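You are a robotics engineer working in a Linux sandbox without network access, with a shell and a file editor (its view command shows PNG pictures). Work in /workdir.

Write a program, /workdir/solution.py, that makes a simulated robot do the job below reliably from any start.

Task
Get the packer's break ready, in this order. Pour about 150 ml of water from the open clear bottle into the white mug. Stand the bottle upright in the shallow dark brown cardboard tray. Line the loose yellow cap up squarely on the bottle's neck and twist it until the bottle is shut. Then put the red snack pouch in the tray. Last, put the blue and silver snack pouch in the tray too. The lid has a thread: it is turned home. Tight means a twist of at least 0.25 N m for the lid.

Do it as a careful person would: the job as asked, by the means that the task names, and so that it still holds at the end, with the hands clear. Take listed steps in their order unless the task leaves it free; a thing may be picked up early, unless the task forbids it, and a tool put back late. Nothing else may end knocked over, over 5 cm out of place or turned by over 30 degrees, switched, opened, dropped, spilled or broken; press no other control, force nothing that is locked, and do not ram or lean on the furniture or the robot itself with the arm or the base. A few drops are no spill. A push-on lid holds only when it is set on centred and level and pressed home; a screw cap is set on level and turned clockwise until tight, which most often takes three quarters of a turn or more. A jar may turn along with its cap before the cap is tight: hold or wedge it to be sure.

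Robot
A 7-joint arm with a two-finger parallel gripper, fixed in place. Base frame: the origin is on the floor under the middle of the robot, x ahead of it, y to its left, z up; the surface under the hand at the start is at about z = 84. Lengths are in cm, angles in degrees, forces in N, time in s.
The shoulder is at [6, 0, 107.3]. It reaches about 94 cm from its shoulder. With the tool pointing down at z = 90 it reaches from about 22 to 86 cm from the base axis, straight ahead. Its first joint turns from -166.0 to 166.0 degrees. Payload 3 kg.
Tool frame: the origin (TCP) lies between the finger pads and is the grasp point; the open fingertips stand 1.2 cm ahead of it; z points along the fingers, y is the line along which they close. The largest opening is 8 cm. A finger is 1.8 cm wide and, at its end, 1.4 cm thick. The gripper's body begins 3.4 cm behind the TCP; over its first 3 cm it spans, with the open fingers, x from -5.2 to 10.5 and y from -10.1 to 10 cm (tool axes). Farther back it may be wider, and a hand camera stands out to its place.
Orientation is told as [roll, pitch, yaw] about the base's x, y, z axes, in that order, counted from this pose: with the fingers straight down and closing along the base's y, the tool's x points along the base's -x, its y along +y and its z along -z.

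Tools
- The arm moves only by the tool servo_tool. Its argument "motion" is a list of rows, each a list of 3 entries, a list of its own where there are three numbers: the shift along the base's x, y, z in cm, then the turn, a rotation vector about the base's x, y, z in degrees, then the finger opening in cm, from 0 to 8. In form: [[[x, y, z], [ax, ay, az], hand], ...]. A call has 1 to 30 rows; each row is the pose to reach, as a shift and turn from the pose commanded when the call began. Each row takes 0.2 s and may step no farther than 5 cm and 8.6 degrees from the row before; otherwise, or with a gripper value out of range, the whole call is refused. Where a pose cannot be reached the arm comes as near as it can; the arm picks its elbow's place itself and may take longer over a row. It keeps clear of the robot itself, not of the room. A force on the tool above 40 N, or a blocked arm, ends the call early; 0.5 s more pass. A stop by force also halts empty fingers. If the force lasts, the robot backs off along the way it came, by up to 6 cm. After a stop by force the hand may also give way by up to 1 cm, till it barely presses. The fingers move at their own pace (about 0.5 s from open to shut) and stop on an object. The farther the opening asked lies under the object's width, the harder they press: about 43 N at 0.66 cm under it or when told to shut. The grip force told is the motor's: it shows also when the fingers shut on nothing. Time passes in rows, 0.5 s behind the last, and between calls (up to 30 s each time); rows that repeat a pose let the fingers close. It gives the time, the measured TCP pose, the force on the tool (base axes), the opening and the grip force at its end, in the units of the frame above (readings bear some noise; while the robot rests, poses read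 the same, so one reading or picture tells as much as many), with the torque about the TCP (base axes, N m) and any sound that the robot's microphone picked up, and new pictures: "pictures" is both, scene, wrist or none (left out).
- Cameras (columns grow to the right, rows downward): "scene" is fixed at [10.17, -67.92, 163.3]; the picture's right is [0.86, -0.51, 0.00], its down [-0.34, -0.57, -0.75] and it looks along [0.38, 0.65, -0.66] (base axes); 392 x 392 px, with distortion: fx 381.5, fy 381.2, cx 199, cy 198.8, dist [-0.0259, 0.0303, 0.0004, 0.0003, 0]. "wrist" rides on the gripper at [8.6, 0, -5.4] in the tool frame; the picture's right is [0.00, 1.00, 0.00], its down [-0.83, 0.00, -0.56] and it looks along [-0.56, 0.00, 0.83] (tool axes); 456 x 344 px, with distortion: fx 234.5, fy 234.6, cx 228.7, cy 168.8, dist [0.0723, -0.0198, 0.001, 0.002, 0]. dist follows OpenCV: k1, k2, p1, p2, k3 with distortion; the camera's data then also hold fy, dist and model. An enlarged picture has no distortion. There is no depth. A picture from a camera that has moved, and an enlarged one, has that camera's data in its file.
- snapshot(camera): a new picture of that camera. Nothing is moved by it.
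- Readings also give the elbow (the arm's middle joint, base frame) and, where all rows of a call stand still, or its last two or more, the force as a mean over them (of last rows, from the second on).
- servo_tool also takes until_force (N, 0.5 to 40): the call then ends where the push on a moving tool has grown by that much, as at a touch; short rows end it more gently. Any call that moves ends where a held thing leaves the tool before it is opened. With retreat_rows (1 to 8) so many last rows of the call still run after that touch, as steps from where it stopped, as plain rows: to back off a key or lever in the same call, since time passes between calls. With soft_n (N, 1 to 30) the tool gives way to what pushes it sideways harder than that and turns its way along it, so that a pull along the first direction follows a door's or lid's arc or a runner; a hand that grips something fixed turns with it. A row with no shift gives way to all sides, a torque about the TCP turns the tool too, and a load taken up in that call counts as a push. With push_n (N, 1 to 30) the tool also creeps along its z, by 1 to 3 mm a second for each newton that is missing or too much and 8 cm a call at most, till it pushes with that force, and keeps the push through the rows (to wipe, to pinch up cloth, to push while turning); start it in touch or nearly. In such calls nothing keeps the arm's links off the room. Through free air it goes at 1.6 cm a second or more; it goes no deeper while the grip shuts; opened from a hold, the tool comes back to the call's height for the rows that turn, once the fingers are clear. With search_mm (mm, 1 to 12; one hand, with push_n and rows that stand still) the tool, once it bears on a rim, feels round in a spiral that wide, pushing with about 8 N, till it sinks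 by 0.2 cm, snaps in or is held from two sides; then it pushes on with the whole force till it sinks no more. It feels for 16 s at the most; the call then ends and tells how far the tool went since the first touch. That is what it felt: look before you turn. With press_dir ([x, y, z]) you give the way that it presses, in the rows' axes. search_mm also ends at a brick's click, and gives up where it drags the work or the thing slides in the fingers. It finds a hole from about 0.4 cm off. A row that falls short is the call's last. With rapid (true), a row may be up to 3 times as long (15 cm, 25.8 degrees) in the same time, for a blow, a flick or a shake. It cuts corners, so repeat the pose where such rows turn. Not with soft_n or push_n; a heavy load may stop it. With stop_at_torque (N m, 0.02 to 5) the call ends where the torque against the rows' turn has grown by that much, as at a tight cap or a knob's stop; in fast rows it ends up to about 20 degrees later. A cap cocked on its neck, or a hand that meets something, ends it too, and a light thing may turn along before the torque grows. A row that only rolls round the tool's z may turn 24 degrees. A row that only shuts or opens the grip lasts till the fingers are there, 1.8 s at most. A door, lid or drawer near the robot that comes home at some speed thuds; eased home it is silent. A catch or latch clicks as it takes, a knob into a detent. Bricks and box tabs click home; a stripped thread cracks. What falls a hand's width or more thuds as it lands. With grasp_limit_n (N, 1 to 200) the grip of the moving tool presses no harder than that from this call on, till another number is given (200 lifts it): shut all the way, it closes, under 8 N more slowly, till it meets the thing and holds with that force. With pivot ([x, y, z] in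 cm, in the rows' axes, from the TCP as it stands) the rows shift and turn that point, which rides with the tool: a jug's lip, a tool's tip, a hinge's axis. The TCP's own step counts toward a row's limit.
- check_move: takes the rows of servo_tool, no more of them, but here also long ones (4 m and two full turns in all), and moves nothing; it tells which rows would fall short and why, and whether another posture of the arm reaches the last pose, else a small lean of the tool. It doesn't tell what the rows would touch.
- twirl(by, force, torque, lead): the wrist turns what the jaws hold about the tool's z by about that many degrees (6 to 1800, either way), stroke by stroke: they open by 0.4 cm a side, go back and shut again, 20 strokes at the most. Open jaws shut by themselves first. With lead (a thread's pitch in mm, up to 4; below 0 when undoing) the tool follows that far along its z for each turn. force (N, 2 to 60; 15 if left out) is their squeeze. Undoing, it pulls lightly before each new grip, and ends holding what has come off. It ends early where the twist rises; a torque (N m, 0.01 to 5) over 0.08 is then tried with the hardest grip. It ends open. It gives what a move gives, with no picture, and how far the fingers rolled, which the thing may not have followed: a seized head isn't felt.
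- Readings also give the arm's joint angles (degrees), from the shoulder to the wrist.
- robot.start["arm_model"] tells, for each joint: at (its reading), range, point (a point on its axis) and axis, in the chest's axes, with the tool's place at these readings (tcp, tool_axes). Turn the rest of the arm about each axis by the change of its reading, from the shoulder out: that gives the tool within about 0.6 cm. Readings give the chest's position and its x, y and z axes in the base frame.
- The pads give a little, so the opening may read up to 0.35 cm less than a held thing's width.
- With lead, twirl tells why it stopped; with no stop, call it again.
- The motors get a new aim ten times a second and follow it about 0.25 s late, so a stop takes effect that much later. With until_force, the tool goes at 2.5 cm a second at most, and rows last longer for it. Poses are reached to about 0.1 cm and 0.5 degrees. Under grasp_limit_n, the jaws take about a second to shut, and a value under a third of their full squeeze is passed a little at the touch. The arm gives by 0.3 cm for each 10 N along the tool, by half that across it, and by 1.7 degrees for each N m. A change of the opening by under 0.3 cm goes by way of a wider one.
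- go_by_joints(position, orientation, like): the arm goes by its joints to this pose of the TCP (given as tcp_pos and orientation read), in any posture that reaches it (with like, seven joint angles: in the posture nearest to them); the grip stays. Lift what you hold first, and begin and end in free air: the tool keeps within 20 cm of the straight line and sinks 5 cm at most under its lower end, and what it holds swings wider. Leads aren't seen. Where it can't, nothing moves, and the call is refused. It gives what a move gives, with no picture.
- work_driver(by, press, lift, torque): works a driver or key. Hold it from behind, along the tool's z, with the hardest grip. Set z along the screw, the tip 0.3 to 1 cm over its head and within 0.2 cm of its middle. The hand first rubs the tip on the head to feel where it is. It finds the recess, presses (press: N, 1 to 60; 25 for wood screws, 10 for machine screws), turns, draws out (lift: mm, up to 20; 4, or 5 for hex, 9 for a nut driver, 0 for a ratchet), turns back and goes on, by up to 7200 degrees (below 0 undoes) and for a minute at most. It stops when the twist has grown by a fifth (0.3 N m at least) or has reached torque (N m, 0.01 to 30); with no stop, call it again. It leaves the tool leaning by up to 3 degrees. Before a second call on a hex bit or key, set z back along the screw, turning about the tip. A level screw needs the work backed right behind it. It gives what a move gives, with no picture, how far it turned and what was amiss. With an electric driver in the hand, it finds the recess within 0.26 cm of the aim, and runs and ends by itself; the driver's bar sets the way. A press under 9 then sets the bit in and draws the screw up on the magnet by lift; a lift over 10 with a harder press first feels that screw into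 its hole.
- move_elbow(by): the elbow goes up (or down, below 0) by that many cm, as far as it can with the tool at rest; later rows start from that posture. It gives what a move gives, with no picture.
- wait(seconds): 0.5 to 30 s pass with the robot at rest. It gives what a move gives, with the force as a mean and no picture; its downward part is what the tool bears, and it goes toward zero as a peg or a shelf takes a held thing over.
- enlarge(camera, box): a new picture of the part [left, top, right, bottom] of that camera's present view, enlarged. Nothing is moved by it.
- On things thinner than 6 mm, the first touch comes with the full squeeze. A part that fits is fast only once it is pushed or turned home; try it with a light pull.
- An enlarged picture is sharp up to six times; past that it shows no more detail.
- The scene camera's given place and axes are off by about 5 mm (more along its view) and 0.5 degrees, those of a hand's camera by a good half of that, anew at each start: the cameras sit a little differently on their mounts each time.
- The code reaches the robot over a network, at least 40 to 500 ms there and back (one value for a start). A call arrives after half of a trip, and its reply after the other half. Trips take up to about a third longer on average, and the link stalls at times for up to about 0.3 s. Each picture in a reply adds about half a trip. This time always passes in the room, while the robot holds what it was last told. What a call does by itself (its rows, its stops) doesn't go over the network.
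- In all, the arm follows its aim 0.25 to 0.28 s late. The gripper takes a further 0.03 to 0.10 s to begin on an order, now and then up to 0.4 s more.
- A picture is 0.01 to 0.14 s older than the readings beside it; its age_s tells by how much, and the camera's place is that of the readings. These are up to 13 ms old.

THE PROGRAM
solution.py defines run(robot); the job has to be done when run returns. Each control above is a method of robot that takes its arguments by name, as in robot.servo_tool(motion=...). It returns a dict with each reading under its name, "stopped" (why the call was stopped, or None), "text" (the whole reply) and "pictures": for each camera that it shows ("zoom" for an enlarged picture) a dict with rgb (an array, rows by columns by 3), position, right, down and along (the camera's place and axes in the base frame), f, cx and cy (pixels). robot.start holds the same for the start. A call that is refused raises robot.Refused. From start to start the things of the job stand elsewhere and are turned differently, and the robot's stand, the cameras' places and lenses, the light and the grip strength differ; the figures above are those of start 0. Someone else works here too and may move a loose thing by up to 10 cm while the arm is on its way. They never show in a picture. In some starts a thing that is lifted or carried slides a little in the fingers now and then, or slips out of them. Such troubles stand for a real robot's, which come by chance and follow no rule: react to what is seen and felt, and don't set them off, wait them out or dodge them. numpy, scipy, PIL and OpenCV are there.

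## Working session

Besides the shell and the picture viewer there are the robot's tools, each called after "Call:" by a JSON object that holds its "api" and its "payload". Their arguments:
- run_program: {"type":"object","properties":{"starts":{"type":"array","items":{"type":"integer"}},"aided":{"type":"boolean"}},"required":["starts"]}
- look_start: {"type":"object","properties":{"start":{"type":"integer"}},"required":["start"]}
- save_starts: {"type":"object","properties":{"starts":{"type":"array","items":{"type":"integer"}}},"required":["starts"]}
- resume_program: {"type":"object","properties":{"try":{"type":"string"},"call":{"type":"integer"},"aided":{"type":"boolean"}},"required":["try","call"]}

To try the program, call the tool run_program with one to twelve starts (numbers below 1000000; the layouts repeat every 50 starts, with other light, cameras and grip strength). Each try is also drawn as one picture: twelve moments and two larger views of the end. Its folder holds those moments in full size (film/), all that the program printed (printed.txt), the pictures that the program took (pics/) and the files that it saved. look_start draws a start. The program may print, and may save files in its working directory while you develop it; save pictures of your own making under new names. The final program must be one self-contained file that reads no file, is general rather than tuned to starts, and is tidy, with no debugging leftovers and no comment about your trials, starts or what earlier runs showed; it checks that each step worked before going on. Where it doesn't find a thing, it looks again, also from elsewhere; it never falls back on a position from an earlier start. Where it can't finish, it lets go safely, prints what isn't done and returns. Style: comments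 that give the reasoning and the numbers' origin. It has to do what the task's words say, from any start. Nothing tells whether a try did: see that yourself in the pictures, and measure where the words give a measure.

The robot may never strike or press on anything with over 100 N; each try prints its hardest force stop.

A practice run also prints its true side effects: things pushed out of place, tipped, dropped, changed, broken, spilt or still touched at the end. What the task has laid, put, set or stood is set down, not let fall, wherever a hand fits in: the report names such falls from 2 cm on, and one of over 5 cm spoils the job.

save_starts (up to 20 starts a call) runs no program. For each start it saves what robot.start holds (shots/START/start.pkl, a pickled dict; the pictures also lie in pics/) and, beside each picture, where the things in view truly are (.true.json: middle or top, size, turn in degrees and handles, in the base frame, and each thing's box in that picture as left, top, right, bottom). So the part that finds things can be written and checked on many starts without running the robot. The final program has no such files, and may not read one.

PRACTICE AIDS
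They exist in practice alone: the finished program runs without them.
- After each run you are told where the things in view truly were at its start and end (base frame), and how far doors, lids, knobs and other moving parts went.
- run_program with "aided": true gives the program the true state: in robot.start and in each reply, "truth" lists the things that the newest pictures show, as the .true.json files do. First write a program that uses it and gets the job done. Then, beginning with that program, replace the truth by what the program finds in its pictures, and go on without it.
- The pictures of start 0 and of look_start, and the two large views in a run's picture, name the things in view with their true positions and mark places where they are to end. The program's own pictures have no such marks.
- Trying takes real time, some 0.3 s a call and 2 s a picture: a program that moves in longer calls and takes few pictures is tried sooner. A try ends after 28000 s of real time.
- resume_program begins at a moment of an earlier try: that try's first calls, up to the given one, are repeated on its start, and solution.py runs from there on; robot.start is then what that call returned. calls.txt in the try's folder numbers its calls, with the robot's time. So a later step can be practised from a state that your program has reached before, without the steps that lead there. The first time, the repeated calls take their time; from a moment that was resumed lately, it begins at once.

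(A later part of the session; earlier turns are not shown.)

```bash
cd /workdir; wc -l src/*; ls; ls dev
```

```text
  120 src/p0_head.py
  310 src/p1_see.py
  346 src/p2_plan.py
  226 src/p3_ways.py
   61 src/p4_arm.py
  267 src/p5_skills.py
  304 src/p6_job.py
 1634 total
dev
pics
runs
shots
solution.py
src
start0
aid.py
base.py
benchmap.npy
build.py
common.py
cv.pkl
e.py
e1.py
e_pouch.py
e_pouch2.py
e_survey.py
e_tight.py
exp_wedge.py
grid_scene0.png
grid_scene1.png
grid_wrist0.png
grid_wrist1.png
hook.py
hull.pkl
k.py
kin0.py
lay.pkl
layouts.txt
lg.py
lint.py
m1.txt
m2.txt
m3.txt
mklay.py
mkmap.py
mock.py
mont.py
ov.py
pt.out
pt.py
pv.pkl
sh.py
sub.py
t.png
t1.py
t10.py
t11.py
t12.py
t13.py
t14.py
t15.py
t16.py
t17.py
t18.py
t19.py
t2.py
t20.py
t21.py
t22.py
t23.py
t24.py
t25.py
t26.py
t27.py
t3.py
t4.py
t5.py
t6.py
t7.py
t8.py
t9.py
top.py
tp.py
vr.py
vt.py
x.py
```

```bash
cd /workdir; cat src/p0_head.py src/p1_see.py
```

```text
"""Get the packer's break ready.

Lengths are in cm, angles in degrees, forces in N, all in the robot's base frame.
"""
import copy
import warnings
from collections import namedtuple
from contextlib import suppress
from functools import lru_cache
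from itertools import product
from operator import itemgetter

import cv2
import numpy as np
from scipy import ndimage
from scipy.optimize import minimize
from scipy.sparse import csr_matrix
from scipy.sparse.csgraph import dijkstra
from scipy.spatial.distance import cdist
from scipy.spatial.transform import Rotation

# ------------------------------------------------------------------ the things, as measured

BENCH = 84.0                                # height of the bench top, from the robot's data
BOTTLE_RADIUS, BOTTLE_HEIGHT = 3.2, 21.3
RING_RADIUS, RING_HEIGHT = 1.46, 19.85      # the yellow seal ring that stays on the neck
MUG_RADIUS, MUG_HEIGHT = 3.9, 9.5
TRAY_HALF = np.array([10.0, 6.5])           # half its length and width, outside
TRAY_HEIGHT, TRAY_CARD = 5.5, 0.4           # floor and walls are of the same card
CAP_RADIUS, CAP_HEIGHT = 1.6, 1.3
CAP_BEVEL = 0.27                            # its rounded top edge looks that much smaller
# A pouch is a stack of ovals that ends in a seam along its own x, bent over toward its -y.
# Each row: height, x and y of the middle, half width, half thickness.
POUCH_SLICES = {
    'red': np.array([[0, 0.15, 0, 3.05, 2.3], [5.5, 0.3, 0.1, 2.55, 2.0], [8.5, 0.35, -0.2, 2.85, 2.05],
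                     [11.5, 0.15, -1.1, 3.0, 1.1], [12.3, -0.1, -1.35, 2.9, 0.8], [14, -2.7, -1.9, 0.5, 0.3]]),
    'blue': np.array([[0, -0.2, 0, 2.6, 2.2], [4.5, -0.3, 0, 2.6, 2.2], [7.3, -0.3, -0.5, 2.65, 1.75],
                      [9.3, 0, -0.9, 2.9, 1.35], [10.9, 0.25, -1.8, 2.9, 0.35]])}
LYING = 2.3                                 # height of a lying pouch's axis
POUCH_WAIST = {'red': 7.2, 'blue': 5.0}     # up to here a pouch keeps its thickness


class Trouble(Exception):
    """A step cannot be carried out as things stand."""


# ------------------------------------------------------------------ geometry

UP = np.array([0.0, 0.0, 1.0])
FINGERS_DOWN = np.diag([-1.0, 1.0, -1.0])   # the tool's axes at orientation [0, 0, 0]


def turn(axis, degrees):
    """Rotation matrices about axis 0, 1 or 2, for one angle or an array of them."""
    angle = np.radians(np.asarray(degrees, float))
    i, j = (axis + 1) % 3, (axis + 2) % 3
    matrix = np.zeros(angle.shape + (3, 3))
    matrix[..., axis, axis] = 1
    matrix[..., i, i] = matrix[..., j, j] = np.cos(angle)
    matrix[..., j, i] = np.sin(angle)
    matrix[..., i, j] = -np.sin(angle)
    return matrix


def turn_by(vector):
    return Rotation.from_rotvec(np.radians(vector)).as_matrix()


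def turn_between(start, end):
    """The rotation vector, in base axes, that takes the axes `start` to `end`."""
    return np.degrees(Rotation.from_matrix(end @ np.swapaxes(start, -1, -2)).as_rotvec())


def length(vectors):
    return np.linalg.norm(vectors, axis=-1)


def righting(up):
    """The rotation vector that makes a unit vector point straight up."""
    axis = np.cross(up, UP)
    return axis * (np.degrees(np.arctan2(length(axis), up[..., 2])) / (length(axis) + 1e-9))[..., None]


def heading(degrees):
    """Level unit vectors."""
    return turn(2, degrees)[..., 0]


def circle(radius, height=0.0, count=24):
    return radius * heading(np.arange(count) * 360 / count) + height * UP


def place_at(foot, yaw=0.0, tip=0.0):
    """A thing's place: its foot's x, y and z, its yaw, and how far it is tipped about its own x."""
    return np.array([*foot[:3], yaw, tip])


def axes_of(place):
    return turn(2, place[..., 3]) @ turn(0, place[..., 4])


def placed(points, place):
    """Where a thing's own points are when it has this place, or each of many places."""
    return points @ np.swapaxes(axes_of(place), -1, -2) + place[..., None, :3]


def ramp(value, zero_at, one_at):
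    return np.clip((value - zero_at) / (one_at - zero_at), 0, 1)


def pouch_skin(name, heights, grown=0.0):
    """Points round a pouch at these heights, `grown` cm outside its skin."""
    slices = POUCH_SLICES[name]
    rings = []
    for z in heights:
        x, y, wide, thick = (np.interp(z, slices[:, 0], column) for column in slices.T[1:])
        rings.append(circle(1, count=14) * np.maximum([wide + grown, thick + grown, 0], 0) + [x, y, z])
    return np.concatenate(rings)


# ------------------------------------------------------------------ pictures

# The wrist camera on the hand, from the robot's data: its place, and its right, down and along.
CAMERA_AT = np.array([8.64, 0.0, -5.39])
CAMERA_AXES = np.array([[0, 1, 0], [-0.8269, 0, -0.5624], [-0.5624, 0, 0.8269]])


def grey_of(pictures):
    """What grey looks like to a camera: floor, fingers and robot make up its pale pixels."""
    rgb = np.concatenate([picture['rgb'][::3, ::3].reshape(-1, 3) for picture in pictures]).astype(float)
    grey = np.median(rgb[(rgb.min(1) > 0.65 * rgb.max(1)) & (rgb.max(1) > np.median(rgb))], axis=0)
    return grey / grey[1]


def through_lens(picture, seen):
    """Pixels of points that are given in a camera's own axes."""
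    depth = np.maximum(seen[..., 2], 0.01)
    x, y = seen[..., 0] / depth, seen[..., 1] / depth
    k1, k2, p1, p2 = picture.get('dist', np.zeros(4))[:4]
    x, y = np.clip(x, -9, 9), np.clip(y, -9, 9)
    r2 = np.minimum(x * x + y * y, 2.5)     # beyond the corners the polynomial would fold back
    gain = 1 + k1 * r2 + k2 * r2 * r2
    u = picture['f'] * (x * gain + 2 * p1 * x * y + p2 * (r2 + 2 * x * x))
    v = picture.get('fy', picture['f']) * (y * gain + 2 * p2 * x * y + p1 * (r2 + 2 * y * y))
    return np.stack([u + picture['cx'], v + picture['cy']], axis=-1) - 0.5     # to pixel centres


def sample(image, pixels):
    """Values between the pixels; NaN outside the picture."""
    return ndimage.map_coordinates(image, [pixels[..., 1], pixels[..., 0]], order=1, cval=np.nan)


def climb(score, start, steps):
    """The parameters near `start` with the highest score."""
    simplex = np.vstack([start, start + np.diag(steps)])
    return minimize(lambda x: -score(x), start, method='Nelder-Mead',
                    options={'initial_simplex': simplex, 'xatol': 0.002, 'fatol': 1e-4}).x


def camera_seat(pictures):
    """How the wrist camera sits off its stated place: [right, down, along, roll].

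    It is off by more than the cap has play on the neck. The open hand's dark pads stay
    put while the bench goes by, so the median picture shows them as a sharp target.
    """
    shade = np.median([np.log(picture['rgb'].mean(-1) + 8) for picture in pictures], axis=0)
    pad = np.array([[0.9, 4, 1.1], [0.9, 4.93, 1.1], [0.9, 4.93, -0.35],
                    [-1.06, 4.93, -0.35], [-1.06, 4, -0.35]])   # its outline, in tool axes
    corners = (np.array([pad, pad[::-1] * [1, -1, 1]]) - CAMERA_AT) @ CAMERA_AXES.T
    along = np.linspace(0.15, 0.85, 8)[:, None, None, None]

    def contrast(seat, image, gap):
        pixels = through_lens(pictures[0], (corners - seat[:3]) @ turn(2, seat[3]))
        edges = np.diff(pixels, axis=1)
        outward = gap * edges[..., ::-1] * [1, -1] / length(edges)[..., None]
        points = pixels[:, :-1] + along * edges
        return np.nan_to_num(np.tanh(sample(image, points + outward) - sample(image, points - outward))).mean()

    seat = np.zeros(4)
    for gap in (8, 4, 2, 1):                # pixels: from coarse to fine
        image = cv2.GaussianBlur(shade, (0, 0), 0.7 * gap)
        seat = climb(lambda s: contrast(s, image, gap), seat, [0.03 * gap] * 3 + [0.3])
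    return seat


class View:
    """A picture, its camera's true pose, and how much each pixel looks like each paint."""

    def __init__(self, picture, grey, seat=np.zeros(4)):
        axes = np.array([picture['right'], picture['down'], picture['along']])
        self.picture = picture
        self.position = picture['position'] + seat[:3] @ axes
        self.axes = turn(2, -seat[3]) @ axes
        # Colours are freed of the camera's cast and scaled so that the wood's red is 1.
        rgb = cv2.GaussianBlur((picture['rgb'] / grey).astype(np.float32), (0, 0), 0.5)
        wood = rgb[..., 0][rgb[..., 0] > 2.5 * rgb[..., 2] + 15]
        self.rgb = rgb / float(np.median(wood) if wood.size > 2000 else 1.5 * rgb.mean())
        self.clear = np.ones(rgb.shape[:2], np.uint8)

        r, g, b = np.moveaxis(self.rgb, -1, 0)
        value, pale = self.rgb.max(-1), self.rgb.min(-1)
        chroma = value - pale
        saturation = chroma / (value + 0.02)
        hue = np.degrees(np.arctan2(0.866 * (g - b), r - (g + b) / 2))
        # The wood has hue 35 at saturation 0.88 and gets redder where glare pales it.
        # Tint counts from that line: wood 0 +- 2, tray 8, cap and cream 10 to 19, red -27.
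        tint = hue - 35.2 - 21 * (saturation - 0.88)
        yellowish = ramp(tint, 3, 9) * ramp(tint, 32, 24)
        red = ramp(tint, -8, -16) * ramp(tint, -60, -45) * ramp(saturation, 0.35, 0.55)
        cream = yellowish * ramp(g - b, 0.14, 0.2) * ramp(saturation, 0.75, 0.6)
        blue = ramp((b - r) / (value + 0.1), 0.1, 0.3) * ramp((g - r) / (value + 0.1), 0.05, 0.15)
        self.paints = {
            'yellow': yellowish * np.minimum(chroma, 0.8) / 0.8,
            'cap': yellowish * np.maximum(ramp(chroma, 0.6, 0.85),
                                          ramp(saturation, 0.55, 0.7) * ramp(value, 0.12, 0.25)),
            'white': np.log(pale + 0.4) * ramp(saturation, 0.45, 0.2).clip(pale < 0.6, 1),
            'shade': np.log(r + 0.05),
            'grey': ramp(saturation, 0.4, 0.2),
            'card': ramp(saturation, 0.72, 0.52) * ramp(saturation, 0.12, 0.22)
            * ramp(value, 1.15, 0.9) * ramp(tint, 20, 15),
            'red': red,
            'red or cream': cv2.morphologyEx(np.maximum(red, cream), cv2.MORPH_CLOSE, np.ones((3, 3))),
            'blue': blue,
            'blue or silver': np.maximum(blue, ramp(saturation, 0.55, 0.35))}

    def pixels(self, points):
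        return through_lens(self.picture, (points - self.position) @ self.axes.T)

    def pixel_size(self, point):
        return length(point - self.position) / self.picture['f']

    def hide(self, points):
        """Leave out what lies behind a convex body, such as a finger or what the hand holds."""
        outline = cv2.convexHull(self.pixels(points).round().astype(np.int32))
        cv2.fillConvexPoly(self.clear, outline, 0)
        for paint in self.paints.values():
            paint[self.clear == 0] = np.nan

    def read(self, paint, points):
        return sample(self.paints[paint], self.pixels(points))


def finger_corners(opening):
    """Two convex bodies, in tool axes, that cover the fingers with 2 mm to spare."""
    finger = np.array([[x, opening / 2 + y, z] for x in (-1.2, 1.2)
                       for y, z in ((-0.3, 1.3), (1.6, 1.3), (-0.3, -0.6), (0.6, -3.4), (3.0, -3.4))])
    return [finger, finger * [1, -1, 1]]


def outline_of(name):
    """Points, in its own axes, of a convex body that covers a carried thing."""
    if name in POUCH_SLICES:
        return pouch_skin(name, POUCH_SLICES[name][:, 0], 0.5)
    rings = {'bottle': ((3.3, 0), (3.3, 12), (1.4, BOTTLE_HEIGHT)), 'cap': ((1.9, 0), (1.9, CAP_HEIGHT))}
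    return np.concatenate([circle(*ring) for ring in rings[name]])


# ------------------------------------------------------------------ finding the things
# Each *_match takes a view, an array of places and a gap in cm. It returns, for each place,
# a row of probes that are near 1 where the picture agrees and NaN where it shows nothing.

def outline_match(view, paint, places, gap, edge, outward, height, bevel=0.0):
    """Paint just inside an upright prism's outline and none just outside.

    Where a wall faces the camera the outline is its foot, elsewhere its top.
    """
    edge, outward = placed(edge, places), placed(outward, places * [0, 0, 0, 1, 1])
    top = ((view.position - edge) * outward).sum(-1) < 0
    edge += top[..., None] * (height * UP - bevel * outward)
    outward[..., 2] = np.where(top, 0.7, -0.7)
    return view.read(paint, edge - gap * outward) - view.read(paint, edge + gap * outward)


def ridge_match(view, paint, places, gap, radius, height):
    """By how much a level circle has more of a paint than its inner and outer side."""
    inner, on, outer = (view.read(paint, placed(circle(radius + side, height), places))
                        for side in (-gap, 0, gap))
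    return on - inner, on - outer


def cap_match(view, places, gap):
    """On the bottle, the ring right under the cap makes its yellow outline longer."""
    over_ring = places[0, 2] - (BENCH + TRAY_CARD + RING_HEIGHT)
    skirt = over_ring if 0 < over_ring < 1.5 else 0
    shape = circle(CAP_RADIUS, count=40), circle(1, count=40)
    colour = outline_match(view, 'cap', places - place_at(skirt * UP), gap, *shape, CAP_HEIGHT + skirt, CAP_BEVEL)
    if length(view.position - places[0, :3]) > 16:
        return colour
    # So close, the hand's shadow drowns the colour in noise, but a step in brightness remains.
    return (colour + np.tanh(4 * abs(outline_match(view, 'shade', places, gap, *shape, CAP_HEIGHT, CAP_BEVEL)))) / 2


def tray_match(view, places, gap):
    outward = np.repeat(circle(1, count=4), 9, axis=0)
    edge = outward + np.cross(UP, outward) * np.tile(np.linspace(-0.9, 0.9, 9), 4)[:, None]
    return outline_match(view, 'card', places, gap, edge * [*TRAY_HALF, 0], outward, TRAY_HEIGHT)


def bottle_match(view, places, gap):
    """The clear bottle is known by its yellow ring. From close beside it, that is a band 4 mm high."""
    toward = view.position - places[:, :3] - RING_HEIGHT * UP
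    if toward[:, 2].mean() > 5:
        return 2 * np.minimum(*ridge_match(view, 'yellow', places, 0.45, RING_RADIUS, RING_HEIGHT))
    places = places.copy()
    places[:, 3] = np.degrees(np.arctan2(toward[:, 1], toward[:, 0]))
    edge = np.repeat(RING_RADIUS * heading([-75, -45, -15, 15, 45, 75]), 2, axis=0) + RING_HEIGHT * UP
    outward = np.array([[0, -1, 0]] * 2 + [UP, -UP] * 4 + [[0, 1, 0]] * 2)
    edge += 0.2 * outward * UP
    return (view.read('cap', placed(edge - min(gap, 0.2) * outward, places))
            - view.read('cap', placed(edge + gap * outward, places)))


def mug_match(view, places, gap):
    """A bright rim round a colourless inside, and a handle, which gives the yaw."""
    rim = np.tanh(sum(ridge_match(view, 'white', places, 0.55, MUG_RADIUS - 0.22, MUG_HEIGHT - 0.1)))
    inside = view.read('grey', placed(circle(2.5, MUG_HEIGHT), places))
    handle = np.array([[x, 0, 7.5] for x in (5.0, 5.7, 6.4)])
    left, on, right = (view.read('white', placed(handle + [0, y, 0], places)) for y in (-1.3, 0, 1.3))
    return np.hstack([rim * inside, np.tanh(on - np.maximum(left, right))])


def silhouette_match(view, paint, places, gap, name, heights):
    """Paint just inside the outline of some slices of a pouch, and none just outside.

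    The outline runs through both sides of each slice and the farthest points in twelve directions.
    """
    skin, count = placed(pouch_skin(name, heights), places), len(heights)
    sight = skin.mean(1) - view.position
    aside = np.cross(sight, axes_of(places)[..., 2])
    across = np.stack([aside, np.cross(aside, sight)], axis=1)
    outward = circle(1, count=12)[:, :2] @ (across / length(across)[..., None])
    rays = skin - view.position
    reach = rays / (rays @ sight[..., None]) @ np.swapaxes(outward, 1, 2)
    sides = reach[..., ::6].reshape(len(places), count, -1, 2)
    sides = sides.argmax(2) + sides.shape[2] * np.arange(count)[:, None]
    edge = np.take_along_axis(skin, np.hstack([reach.argmax(1), sides.reshape(len(places), -1)])[..., None], 1)
    outward = np.hstack([outward] + [outward[:, ::6]] * count)
    return view.read(paint, edge - gap * outward) - view.read(paint, edge + gap * outward)


def red_match(view, places, gap):
    return np.hstack([silhouette_match(view, 'red or cream', places, gap, 'red', np.linspace(0.3, 13.8, 10)),
                      view.read('red', placed(pouch_skin('red', (1, 7), -0.6)[::2], places))])


def blue_match(view, places, gap):
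    """Only its top is blue all over, and glare on the bench looks much like the silver."""
    return np.hstack([silhouette_match(view, 'blue or silver', places, gap, 'blue', np.linspace(0.3, 10.8, 8)),
                      silhouette_match(view, 'blue', places, gap, 'blue', np.linspace(7.4, 10.8, 5)),
                      view.read('blue', placed(pouch_skin('blue', (8, 10), -0.6)[::2], places))])


# How a thing is found. Seen from above, at `height` over its foot, it has `paint` at the
# radii `on` and none at the radii `off`. That gives its place to within `spread`; `match`,
# whose model is good to `gap`, then fits it from so many `yaws` and must reach `enough`.
Looks = namedtuple('Looks', 'paint height on off spread match gap yaws enough')
LOOKS = {
    'bottle': Looks('yellow', RING_HEIGHT, [1.5], [0.9, 2.1], 0.4, bottle_match, 0.1, 1, 0.33),
    'mug': Looks('white', MUG_HEIGHT, [3.7], [3.0, 4.4], 0.5, mug_match, 0.3, 4, 0.4),
    'tray': Looks('card', 4.0, [2, 4, 6], [13, 15], 4.0, tray_match, 0.3, 2, 0.45),
    'cap': Looks('cap', 0.7, [0.5, 1.2], [2.6], 0.8, cap_match, 0.07, 1, 0.4),
    'red': Looks('red', 5.0, [1, 2, 3], [7], 3.2, red_match, 0.35, 4, 0.36),
    'blue': Looks('blue', 9.0, [0.7, 1.5], [5], 2.4, blue_match, 0.35, 4, 0.42)}


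def likely_spots(views, looks, centre, reach, count):
    """The best few [x, y] within reach of centre, from all views laid onto one level plane."""
    cell = 0.25
    span = np.arange(-reach - max(looks.off), reach + max(looks.off), cell)
    plane = centre + np.stack(np.meshgrid(span, span, [looks.height], indexing='ij'), -1)[:, :, 0]
    total, seen = np.zeros((2,) + plane.shape[:2])
    for view in views:
        paint = view.read(looks.paint, plane)
        total += np.nan_to_num(paint)
        seen += np.isfinite(paint)
    size = int(max(looks.off) / cell) + 1
    radius = cell * np.hypot(*np.mgrid[-size:size + 1, -size:size + 1])
    on, off = (sum(abs(radius - r) < 0.7 * cell for r in radii) for radii in (looks.on, looks.off))
    response = cv2.filter2D(total / np.maximum(seen, min(len(views), 3)), -1, on / on.sum() - off / off.sum())
    peaks = (response == ndimage.maximum_filter(response, size)) & (response > 0.01)
    peaks &= length((plane - centre)[..., :2]) < reach
    return plane[peaks][np.argsort(-response[peaks])[:count], :2]


def agreement(views, looks, places, gap=0.0):
    """How well the views agree with each place. Probes keep at least 1.2 pixels from an edge."""
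    probes = np.hstack([looks.match(view, places, max(gap, looks.gap, 1.2 * view.pixel_size(places[0, :3])))
                        for view in views])
    # A thing that is mostly out of sight must not win by a few lucky probes.
    least = 0.6 * probes.shape[1] / np.sqrt(len(views))
    return np.nansum(probes, 1) / np.maximum(np.isfinite(probes).sum(1), least)


def fit(views, looks, place):
    """The best place near this one and its score, by a grid that shrinks round the best."""
    shifts = np.linspace(-looks.spread, looks.spread, 9)
    step, swing = looks.spread / 4, 10.0
    turns = swing * np.arange(-4, 5) if looks.yaws > 1 else [0]
    for _ in range(8):
        places = place + np.stack(np.meshgrid(shifts, shifts, 0, turns, 0), -1).reshape(-1, 5)
        # A lying pouch is turned about its painted part, not about its foot.
        places[:, :3] += looks.height * (axes_of(place) - axes_of(places))[..., 2]
        score = agreement(views, looks, places, step)
        place = places[score.argmax()]
        step, swing = 0.6 * step, 0.6 * swing
        shifts = step * np.arange(-2, 3)
        turns = swing * np.arange(-2, 3) if looks.yaws > 1 else [0]
    return place, score.max()


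def locate(views, name, near, reach):
    """The place at which the views show a thing within reach of another place, or None."""
    looks = LOOKS[name]
    floor = near[2] - LYING * bool(near[4])
    found = [(None, looks.enough)]
    for spot in [near[:2], *likely_spots(views, looks, np.array([*near[:2], floor]), reach, 3)]:
        nearest = sorted(views, key=lambda view: length(view.position[:2] - spot))[:5]
        for k, tip in product(range(looks.yaws), (0, 90, -90) if name in POUCH_SLICES else [0]):
            guess = place_at([*spot, floor + LYING * bool(tip)], 90 * k, tip)
            guess[:2] -= looks.height * axes_of(guess)[:2, 2]
            found.append(fit(nearest, looks, guess))
            if k == tip == 0 and found[-1][1] < looks.enough / 2:       # nothing like it is here
                break
    return max(found, key=itemgetter(1))[0]


def distance_between(name, one, other):
    """How far two places of a thing are apart. A tray's or pouch's ends count too, and are alike."""
    half_length = {'tray': TRAY_HALF[0], 'red': 1.5, 'blue': 1.5}.get(name, 0)
    return length(one[:3] - other[:3]) + half_length * abs(heading(one[3] - other[3])[1])
```

```bash
cd /workdir; cat src/p2_plan.py
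```

```text
# ------------------------------------------------------------------ the arm's build
# Lengths and ranges are those of robot.start['arm_model'].

SHOULDER = np.array([6.0, 0.0, 107.3])
UPPER_ARM, FOREARM, HAND = np.array([[8.25, 0, 31.6], [-8.25, 0, 38.4], [-8.8, 0, 20.7]])
JOINT_AXES = (2, 1, 2, 1, 2, 1, 2)
# Narrowed for joint 4, which stretches the arm straight at 27, and for joint 6, which folds
# the hand onto the forearm.
JOINT_LOW, JOINT_HIGH = np.array([[-164, -99, -164, 27, -164, -33, -209], [164, 99, 164, 174, 164, 155, 119]])


def arm_frames(joints):
    """Elbow, wrist, TCP and the axes behind each joint, for any array of postures."""
    frames = [turn(2, joints[..., 0])]
    for k in range(1, 7):
        frames.append(frames[-1] @ turn(JOINT_AXES[k], joints[..., k]))
    elbow = SHOULDER + frames[2] @ UPPER_ARM
    wrist = elbow + frames[3] @ FOREARM
    return elbow, wrist, wrist + frames[5] @ HAND, frames


def unwound(joints):
    middle = (JOINT_LOW + JOINT_HIGH) / 2
    return (joints - middle + 180) % 360 - 180 + middle


def postures(tcps, axes):
    """Postures that reach these poses, and for each the number of its pose.

    With joint 7 chosen, the wrist's distance gives joint 4, its direction as the hand
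    sees it joints 5 and 6, and the turn that is left the three joints of the shoulder.
    """
    q7 = np.arange(JOINT_LOW[6] + 8, JOINT_HIGH[6], 9.0)
    sixth = axes[:, None] @ turn(2, -q7)
    wrist = tcps[:, None] - sixth @ HAND - SHOULDER
    upper, fore = length(UPPER_ARM), length(FOREARM)
    found = []
    with np.errstate(invalid='ignore', divide='ignore'):
        q4 = np.degrees(np.arccos((length(wrist) ** 2 - upper ** 2 - fore ** 2) / (2 * upper * fore))
                        + np.arccos(UPPER_ARM @ FOREARM / (upper * fore)))
        u = UPPER_ARM @ turn(1, q4) + FOREARM
        v = np.einsum('...ji,...j->...i', sixth, wrist)
        twist = np.degrees(np.arcsin(-v[..., 1] / u[..., 0]))
        for q5 in (twist, 180 - twist):
            q6 = np.degrees(np.arctan2(u[..., 0] * np.cos(np.radians(q5)), u[..., 2])
                            - np.arctan2(v[..., 0], v[..., 2]))
            third = sixth @ turn(1, -q6) @ turn(2, -q5) @ turn(1, -q4)
            for side in (1, -1):
                shoulder = np.degrees([np.arctan2(side * third[..., 1, 2], side * third[..., 0, 2]),
                                       side * np.arccos(third[..., 2, 2]),
                                       np.arctan2(side * third[..., 2, 1], -side * third[..., 2, 0])])
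                found.append(np.stack([*shoulder, q4, q5, q6, q7 + 0 * q4], axis=-1))
    joints = unwound(np.concatenate(found, axis=1))
    # Both shoulder branches give the same shape of arm; the one that faces the work is kept.
    inside = ((joints > JOINT_LOW) & (joints < JOINT_HIGH)).all(-1) & (abs(joints[..., 2]) < 110)
    return joints[inside], np.nonzero(inside)[0]


def nudged(joints, tcps, axes):
    """Take postures to nearby poses by the least joint motion, as servo_tool does.

    Returns them with how far each still misses.
    """
    for _ in range(4):
        elbow, wrist, tcp, frames = arm_frames(joints)
        hinges = np.stack([frame[..., axis] for frame, axis in zip(frames, JOINT_AXES)], axis=1)
        levers = tcp[:, None] - np.stack(np.broadcast_arrays(*[SHOULDER] * 3, elbow, wrist, wrist, tcp), axis=1)
        rates = np.concatenate([np.radians(np.cross(hinges, levers)), hinges], axis=-1)
        miss = np.hstack([tcps - tcp, turn_between(frames[6], axes)])
        change = rates @ np.linalg.solve(np.swapaxes(rates, 1, 2) @ rates + 1e-4 * np.eye(6), miss[..., None])
        joints = joints + np.clip(change[..., 0], -30, 30)
    return joints, length(miss)


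def tool_axes(azimuth, lean, roll=180):
    """Fingers that lean from straight down toward an azimuth and close along a level line.

    At roll 180 the camera is on the upper side.
    """
    return turn(2, azimuth) @ turn(1, -np.asarray(lean)) @ turn(2, roll) @ FINGERS_DOWN


def waypoints(end):
    """Postures by which to leave or reach one: over it, and all round with the hand leaning alike."""
    _, _, tcp, frames = arm_frames(end)
    inward = (SHOULDER - tcp) * [1, 1, 0] / length(SHOULDER - tcp)
    over = np.array([tcp + rise * (UP + slope * inward) for rise in (4, 9, 15, 24) for slope in (0, 0.5, 1.5)])
    over, _ = nudged(np.tile(end, (len(over), 1)), over, frames[6])
    # Five joints are strewn at random; the last two then give the hand its lean.
    joints = np.random.default_rng(0).uniform([-160, -60, -110, 55, -160, 0, 0], [160, 70, 110, 155, 160, 0, 0],
                                              (5000, 7))
    up, wanted = arm_frames(joints)[3][4][:, 2], frames[6][2]
    bend = np.arccos((wanted[2] / np.hypot(up[:, 0], up[:, 2])).clip(-1, 1)) * (-1) ** np.arange(len(up))
    joints[:, 5] = np.degrees(np.arctan2(up[:, 0], up[:, 2]) + bend)
    up = arm_frames(joints)[3][5][:, 2]
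    joints[:, 6] = np.degrees(np.arctan2(up[:, 1], up[:, 0]) - np.arctan2(wanted[1], wanted[0]))
    joints = unwound(joints)
    reach = arm_frames(joints)[2] - SHOULDER    # kept to the space that the survey has seen
    return np.vstack([over, joints[(reach[:, 0] > -10) & (length(reach) < 80) & (abs(reach[:, 2] - 17) < 17)]])


# ------------------------------------------------------------------ the room

# Upright rounded blocks: [x, y, half length, half width, rounding, bottom, top].
ROBOT_BLOCKS = np.array([[6, 0, 0, 0, 9, 0, 114],           # the arm's base
                         [-15, 17, 0, 0, 3, 0, 150],        # the mast beside it
                         [-14, 17, 9, 11, 2, 144, 164]])    # and the mast's head
BLOCKS = {
    'bottle': [[0, 0, 0, 0, BOTTLE_RADIUS, 0, 15.5], [0, 0, 0, 0, 2.5, 0, 18], [0, 0, 0, 0, 1.7, 0, 22]],
    'mug': [[0, 0, 0, 0, MUG_RADIUS, 0, MUG_HEIGHT], [5, 0, 2, 0, 0.7, 0, 9]],
    'tray': [[s * 9.8, 0, 0, 6.3, 0.2, 0, TRAY_HEIGHT] for s in (1, -1)]
    + [[0, s * 6.3, 9.8, 0, 0.2, 0, TRAY_HEIGHT] for s in (1, -1)],
    'cap': [[0, 0, 0, 0, CAP_RADIUS, 0, CAP_HEIGHT]],
    'red': [[0.2, 0, 0.7, 0, 2.3, 0, 10], [0, -1.2, 2.2, 0, 1.1, 0, 14.1]],
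    'blue': [[-0.2, 0, 0.4, 0, 2.3, 0, 8], [0, -1.2, 2.0, 0, 1.2, 0, 11]]}
# Balls [x, y, z, radius] in tool axes: open fingers, palm, back, camera and plugs, wrist.
HAND_BALLS = np.array(
    [[0, side * y, z, radius] for side in (1, -1) for y, z, radius in ((4.7, 0.3, 1.0), (5.4, -1.9, 1.3))]
    + [[0, y, -5.4, 2.2] for y in np.linspace(-8.2, 8.2, 7)]
    + [[0, y, -7.8, 3.1] for y in np.linspace(-7.2, 7.2, 5)]
    + [[9.6, 0, -6.6, 2.1], [6.8, 0, -7.5, 1.3], [4.6, 0, -8.2, 1.3], [-3.6, 0, -5.8, 2.3], [0, 7, -11, 1.8]]
    + [[0, 0, -13, 4.8], [1.2, -6.8, -14, 2.7], [-1.2, -6.8, -14, 2.7], [0, 0, -19.5, 6], [0, 0, -25.5, 4.8]])
# The things as balls [x, y, z, radius], for when they are carried.
BALLS = {
    'bottle': [[0, 0, z, BOTTLE_RADIUS] for z in (2.4, 5, 8, 11, 13.5)] + [[0, 0, 17, 2.3], [0, 0, 20, 1.6]],
    'cap': [[0, 0, 1, CAP_RADIUS]],
    'red': [[x, 0, z, 2.25] for x in (-0.6, 0.9) for z in (1.8, 5, 8)] + [[x, -1.2, 12.7, 1.3] for x in (-2, 0, 2)],
    'blue': [[x, 0, z, 2.25] for x in (-0.7, 0.2) for z in (1.8, 5)] + [[x, -1.1, 9.5, 1.4] for x in (-1.8, 0, 1.8)]}
MAP_CORNER, MAP_SIZE = np.array([-60, -120, BENCH]), (190, 240, 70)     # 1 cm cells round the reach

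# What the hand holds: its foot and its own axes in tool axes, and the opening that took it.
Load = namedtuple('Load', 'name foot axes width')
# A way for the hand, pose by pose, and the posture in which to begin it.
Plan = namedtuple('Plan', 'cost way details joints')


def hand_body(tcps, axes, load):
    """Centres and radii of the balls that fill the hand and its load, for each pose."""
    balls = HAND_BALLS
    if load:
        carried = np.array(BALLS[load.name])
        balls = np.vstack([balls, np.c_[load.foot + carried[:, :3] @ load.axes.T, carried[:, 3]]])
    return tcps[:, None] + balls[:, :3] @ np.swapaxes(axes, 1, 2), balls[:, 3]


def arm_body(joints):
    """The same for the arm. The forearm is thick at both ends and bows out to one side before the wrist."""
    elbow, wrist, _, frames = arm_frames(joints)
    along, aside = frames[4][..., 2], frames[4][..., 1]
    centres, radii = zip((elbow, 8), (elbow + 0.3 * (SHOULDER - elbow), 8), (wrist - 1.5 * aside, 6),
                         (wrist + 7 * aside, 5.5), (wrist - 10 * along + 6 * aside, 4.5),
                         (wrist - 20 * along, 6), (wrist - 29 * along, 6.5))
    return np.stack(centres, axis=1), np.array(radii)


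def crowding(gaps):
    """How hemmed in a ball is: near 0 in the open, infinite at a hit.

    A graze is dear but allowed, or a few mm of error could undo what an earlier step counted on.
    """
    return np.where(gaps > -0.3, 3 * np.exp(-gaps.clip(0) / 0.9) + 25 * ramp(gaps, 0.25, -0.3), np.inf)


def block_distance(points, blocks):
    blocks = np.asarray(blocks, float)
    points = points[..., None, :]
    level = length(np.maximum(abs(points[..., :2] - blocks[:, :2]) - blocks[:, 2:4], 0)) - blocks[:, 4]
    upright = np.maximum(blocks[:, 5] - points[..., 2], points[..., 2] - blocks[:, 6])
    return np.where((level > 0) & (upright > 0), np.hypot(level, upright), np.maximum(level, upright)).min(-1)


def stereo_points(left, right):
    """The surface points that two overlapping views both show."""
    focal, columns, rows = 235.0, 680, 480
    base = right.position - left.position
    x = base / length(base)
    y = np.cross(left.axes[2] + right.axes[2], x)
    y /= length(y)
    # Both are redrawn as from parallel cameras. The matcher is blind in the first columns.
    v, u = np.mgrid[:rows, :columns]
    rays = ((u - columns / 2 - 50)[..., None] * x + (v - rows / 2)[..., None] * y) / focal + np.cross(x, y)
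    images, clear = [], []
    for view in (left, right):
        pixels = view.pixels(view.position + rays).astype(np.float32)
        rgb = cv2.remap(view.rgb, pixels, None, cv2.INTER_LINEAR, borderMode=cv2.BORDER_REPLICATE)
        images.append(np.clip(110 * rgb, 0, 255).astype(np.uint8))
        clear.append(cv2.erode(cv2.remap(view.clear, pixels, None, cv2.INTER_NEAREST), np.ones((7, 7))) > 0)
    matcher = cv2.StereoSGBM_create(8, 112, 5, P1=600, P2=3000, disp12MaxDiff=1, preFilterCap=31,
                                    uniquenessRatio=12, speckleWindowSize=80, speckleRange=1,
                                    mode=cv2.STEREO_SGBM_MODE_HH)
    shift = matcher.compute(*images) / 16
    good = (shift > 8) & clear[0] & clear[1][v, np.clip(u - shift, 0, columns - 1).astype(int)]
    return left.position + rays[good] * focal * length(base) / shift[good, None]


class Room:
    """Where things are, and which postures and ways keep clear of them."""

    def __init__(self):
        self.places = {}                    # of the job's things, but for the one in the hand
        self.clutter, self.mapped = np.full(MAP_SIZE, 99.0), False

    def supposing(self, **places):
        """The room as it would be with things at other places, or, for None, taken away."""
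        room = copy.copy(self)
        room.places = {name: place for name, place in {**self.places, **places}.items() if place is not None}
        return room

    def map_clutter(self, views):
        """Distances to whatever else stands on the bench, by stereo along a row of views."""
        votes = np.zeros(MAP_SIZE, np.uint8)
        for pair in zip(views, views[1:]):
            points = stereo_points(*pair)
            points = points[self.thing_distance(points) > 3]
            cells = np.round(points - MAP_CORNER).astype(int)
            hit = np.zeros_like(votes)
            hit[tuple(cells[((cells >= 0) & (cells < MAP_SIZE)).all(1)].T)] = 1
            votes += ndimage.maximum_filter(hit, (1, 1, 3))
        # False matches don't repeat from pair to pair, or only in crumbs. The lowest cells
        # are the bench itself.
        solid = (votes >= 2) & (np.arange(MAP_SIZE[2]) > 3)
        lumps = ndimage.label(solid, np.ones((3, 3, 3)))[0]
        solid &= np.bincount(lumps.ravel())[lumps] > 40
        solid = np.maximum.accumulate(solid[..., ::-1], axis=2)[..., ::-1]
        if solid.any():                     # stereo makes things a good cell too fat
            self.clutter, self.mapped = ndimage.distance_transform_edt(~solid) + 0.2, True

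    def thing_distance(self, points, ignore=()):
        distance = np.full(points.shape[:-1], 99.0)
        for name, place in self.places.items():
            if name not in ignore:
                own = (points - place[:3]) @ axes_of(place)
                distance = np.minimum(distance, block_distance(own, BLOCKS[name]))
        return distance

    def gaps(self, centres, radii, ignore=(), off_bench=slice(None)):
        """How far each ball is from anything."""
        distance = np.minimum(self.thing_distance(centres, ignore), block_distance(centres, ROBOT_BLOCKS))
        distance = np.minimum(distance, ndimage.map_coordinates(
            self.clutter, np.moveaxis(centres - MAP_CORNER, -1, 0), order=1, mode='nearest'))
        distance[:, off_bench] = np.minimum(distance[:, off_bench], centres[:, off_bench, 2] - BENCH + 0.5)
        return distance - radii

    def hand_strain(self, tcps, axes, load=None, ignore=()):
        """Fingers and load may come down to the bench, and a graze by the load does the least harm."""
        own = len(HAND_BALLS)
        strains = crowding(self.gaps(*hand_body(tcps, axes, load), ignore, off_bench=slice(4, own)))
        return strains[:, :own].sum(1) + strains[:, own:].sum(1) / 2

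    def arm_strain(self, joints):
        play = np.minimum(joints - JOINT_LOW, JOINT_HIGH - joints)
        near_ends = np.where(play > 2, 3 * np.exp(-play.clip(0) / 10) + 15 * ramp(play, 7, 2), np.inf)
        stretched = 15 * ramp(joints[:, 3], 42, 30)     # at 42 degrees, 6 mm of reach are left
        return near_ends.sum(1) + stretched + crowding(self.gaps(*arm_body(joints))).sum(1)

    def leeway(self, joints, load):
        """How far each ball of hand, load and arm is from anything, for each posture."""
        _, _, tcps, frames = arm_frames(joints)
        return np.c_[self.gaps(*hand_body(tcps, frames[6], load)), self.gaps(*arm_body(joints))]

    def strain(self, joints, **hand):
        """How uneasy postures are, from what is near and from joints close to their ends."""
        _, _, tcps, frames = arm_frames(joints)
        return self.hand_strain(tcps, frames[6], **hand) + self.arm_strain(joints)

    def follow(self, joints, tcps, axes, **hand):
        """Run postures along their ways. Returns the worst strain and the last postures."""
        worst = np.zeros(len(joints))
        for k in range(tcps.shape[1]):
            before = joints
            joints, miss = nudged(joints, tcps[:, k], axes[:, k])
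            worst = np.maximum(worst, self.strain(joints, **hand) + (abs(joints - before).max(1) / 25) ** 4)
            worst[miss > 0.3] = np.inf
        return worst, joints

    def plans(self, options, **hand):
        """Plans for the options (dislike, way, details) that can be run, the easiest first.

        A way is tightest at its end, so postures are chosen there and run backward.
        """
        if not options:
            return []
        dislikes, ways, details = zip(*options)
        tcps, axes = (np.array([way[-1][part] for way in ways]) for part in (0, 1))
        cost = self.hand_strain(tcps, axes, **hand) + dislikes
        free = np.flatnonzero(np.isfinite(cost))
        joints, choice = postures(tcps[free], axes[free])
        choice = free[choice]
        cost = cost[choice] + self.arm_strain(joints)
        order = np.argsort(cost)[:np.isfinite(cost).sum()]
        keep = [k for number in np.unique(choice[order]) for k in order[choice[order] == number][:9:2]]
        if not keep:
            return []
        joints, choice = joints[keep], choice[keep]
        tcps, axes = (np.array([[pose[part] for pose in ways[k][::-1]] for k in choice]) for part in (0, 1))
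        worst, joints = self.follow(joints, tcps, axes, **hand)
        cost = worst + np.array(dislikes)[choice]
        return [Plan(cost[k], ways[choice[k]], details[choice[k]], joints[k])
                for k in np.argsort(cost) if np.isfinite(cost[k])]

    def route(self, start, goal, load):
        """Postures to pass on the way to the goal, or None.

        Each part keeps a hand's breadth from things if it can, or most of what it has at the
        ends, since the arm follows such a way only to a few degrees. The bottle stays upright.
        """
        def room_at(joints):
            """Centimetres or degrees to spare, in all respects."""
            spare = [self.leeway(joints, load), joints - JOINT_LOW, JOINT_HIGH - joints]
            if load and load.name == 'bottle':
                spare.append(20 - length(righting(arm_frames(joints)[3][6] @ load.axes[:, 2])))
            return np.column_stack(spare)

        def clear(a, b):
            """go_by_joints strays by 20 cm, sinks by 5 at most, and won't turn the tool the long way round."""
            joints = np.linspace(nodes[a], nodes[b], int(abs(nodes[b] - nodes[a]).max() / 2.5) + 2)
            _, _, tcps, (*_, axes) = arm_frames(joints)
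            return (length(tcps - np.linspace(tcps[0], tcps[-1], len(tcps))).max() < 17
                    and length(turn_between(axes[:-1], axes[1:])).sum() < 200
                    and tcps[:, 2].min() > tcps[[0, -1], 2].min() - 4 and (room_at(joints) > needed).all())

        candidates = np.vstack([start, goal, waypoints(start), waypoints(goal)])
        spare = room_at(candidates)
        for margin in (6, 3, 1.5):
            needed = np.minimum((spare[:2] - abs(spare[:2]) / 4).min(0), margin)
            nodes = candidates[(spare > needed).all(1)]
            if clear(0, 1):
                return [goal]
            # Short hops are the likeliest to be clear. They are checked only once a path needs them.
            hops = cdist(nodes, nodes)
            hops = csr_matrix(np.where(hops < 110, 1 + hops ** 2, 0))
            for _ in range(60):
                onward, path = dijkstra(hops, indices=1, return_predecessors=True)[1], [0]
                while onward[path[-1]] >= 0:
                    path.append(onward[path[-1]])
                blocked = [(b, a) for a, b in zip(path, path[1:]) if not clear(a, b)]
                for hop in blocked:
                    hops[hop] = np.inf
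                if not blocked:
                    break
            if path[-1] == 1 and not blocked:
                stops = [0]
                while stops[-1] != 1:
                    stops.append(next(node for node in path[::-1] if clear(stops[-1], node)))
                return nodes[stops[1:]]
        return None
```

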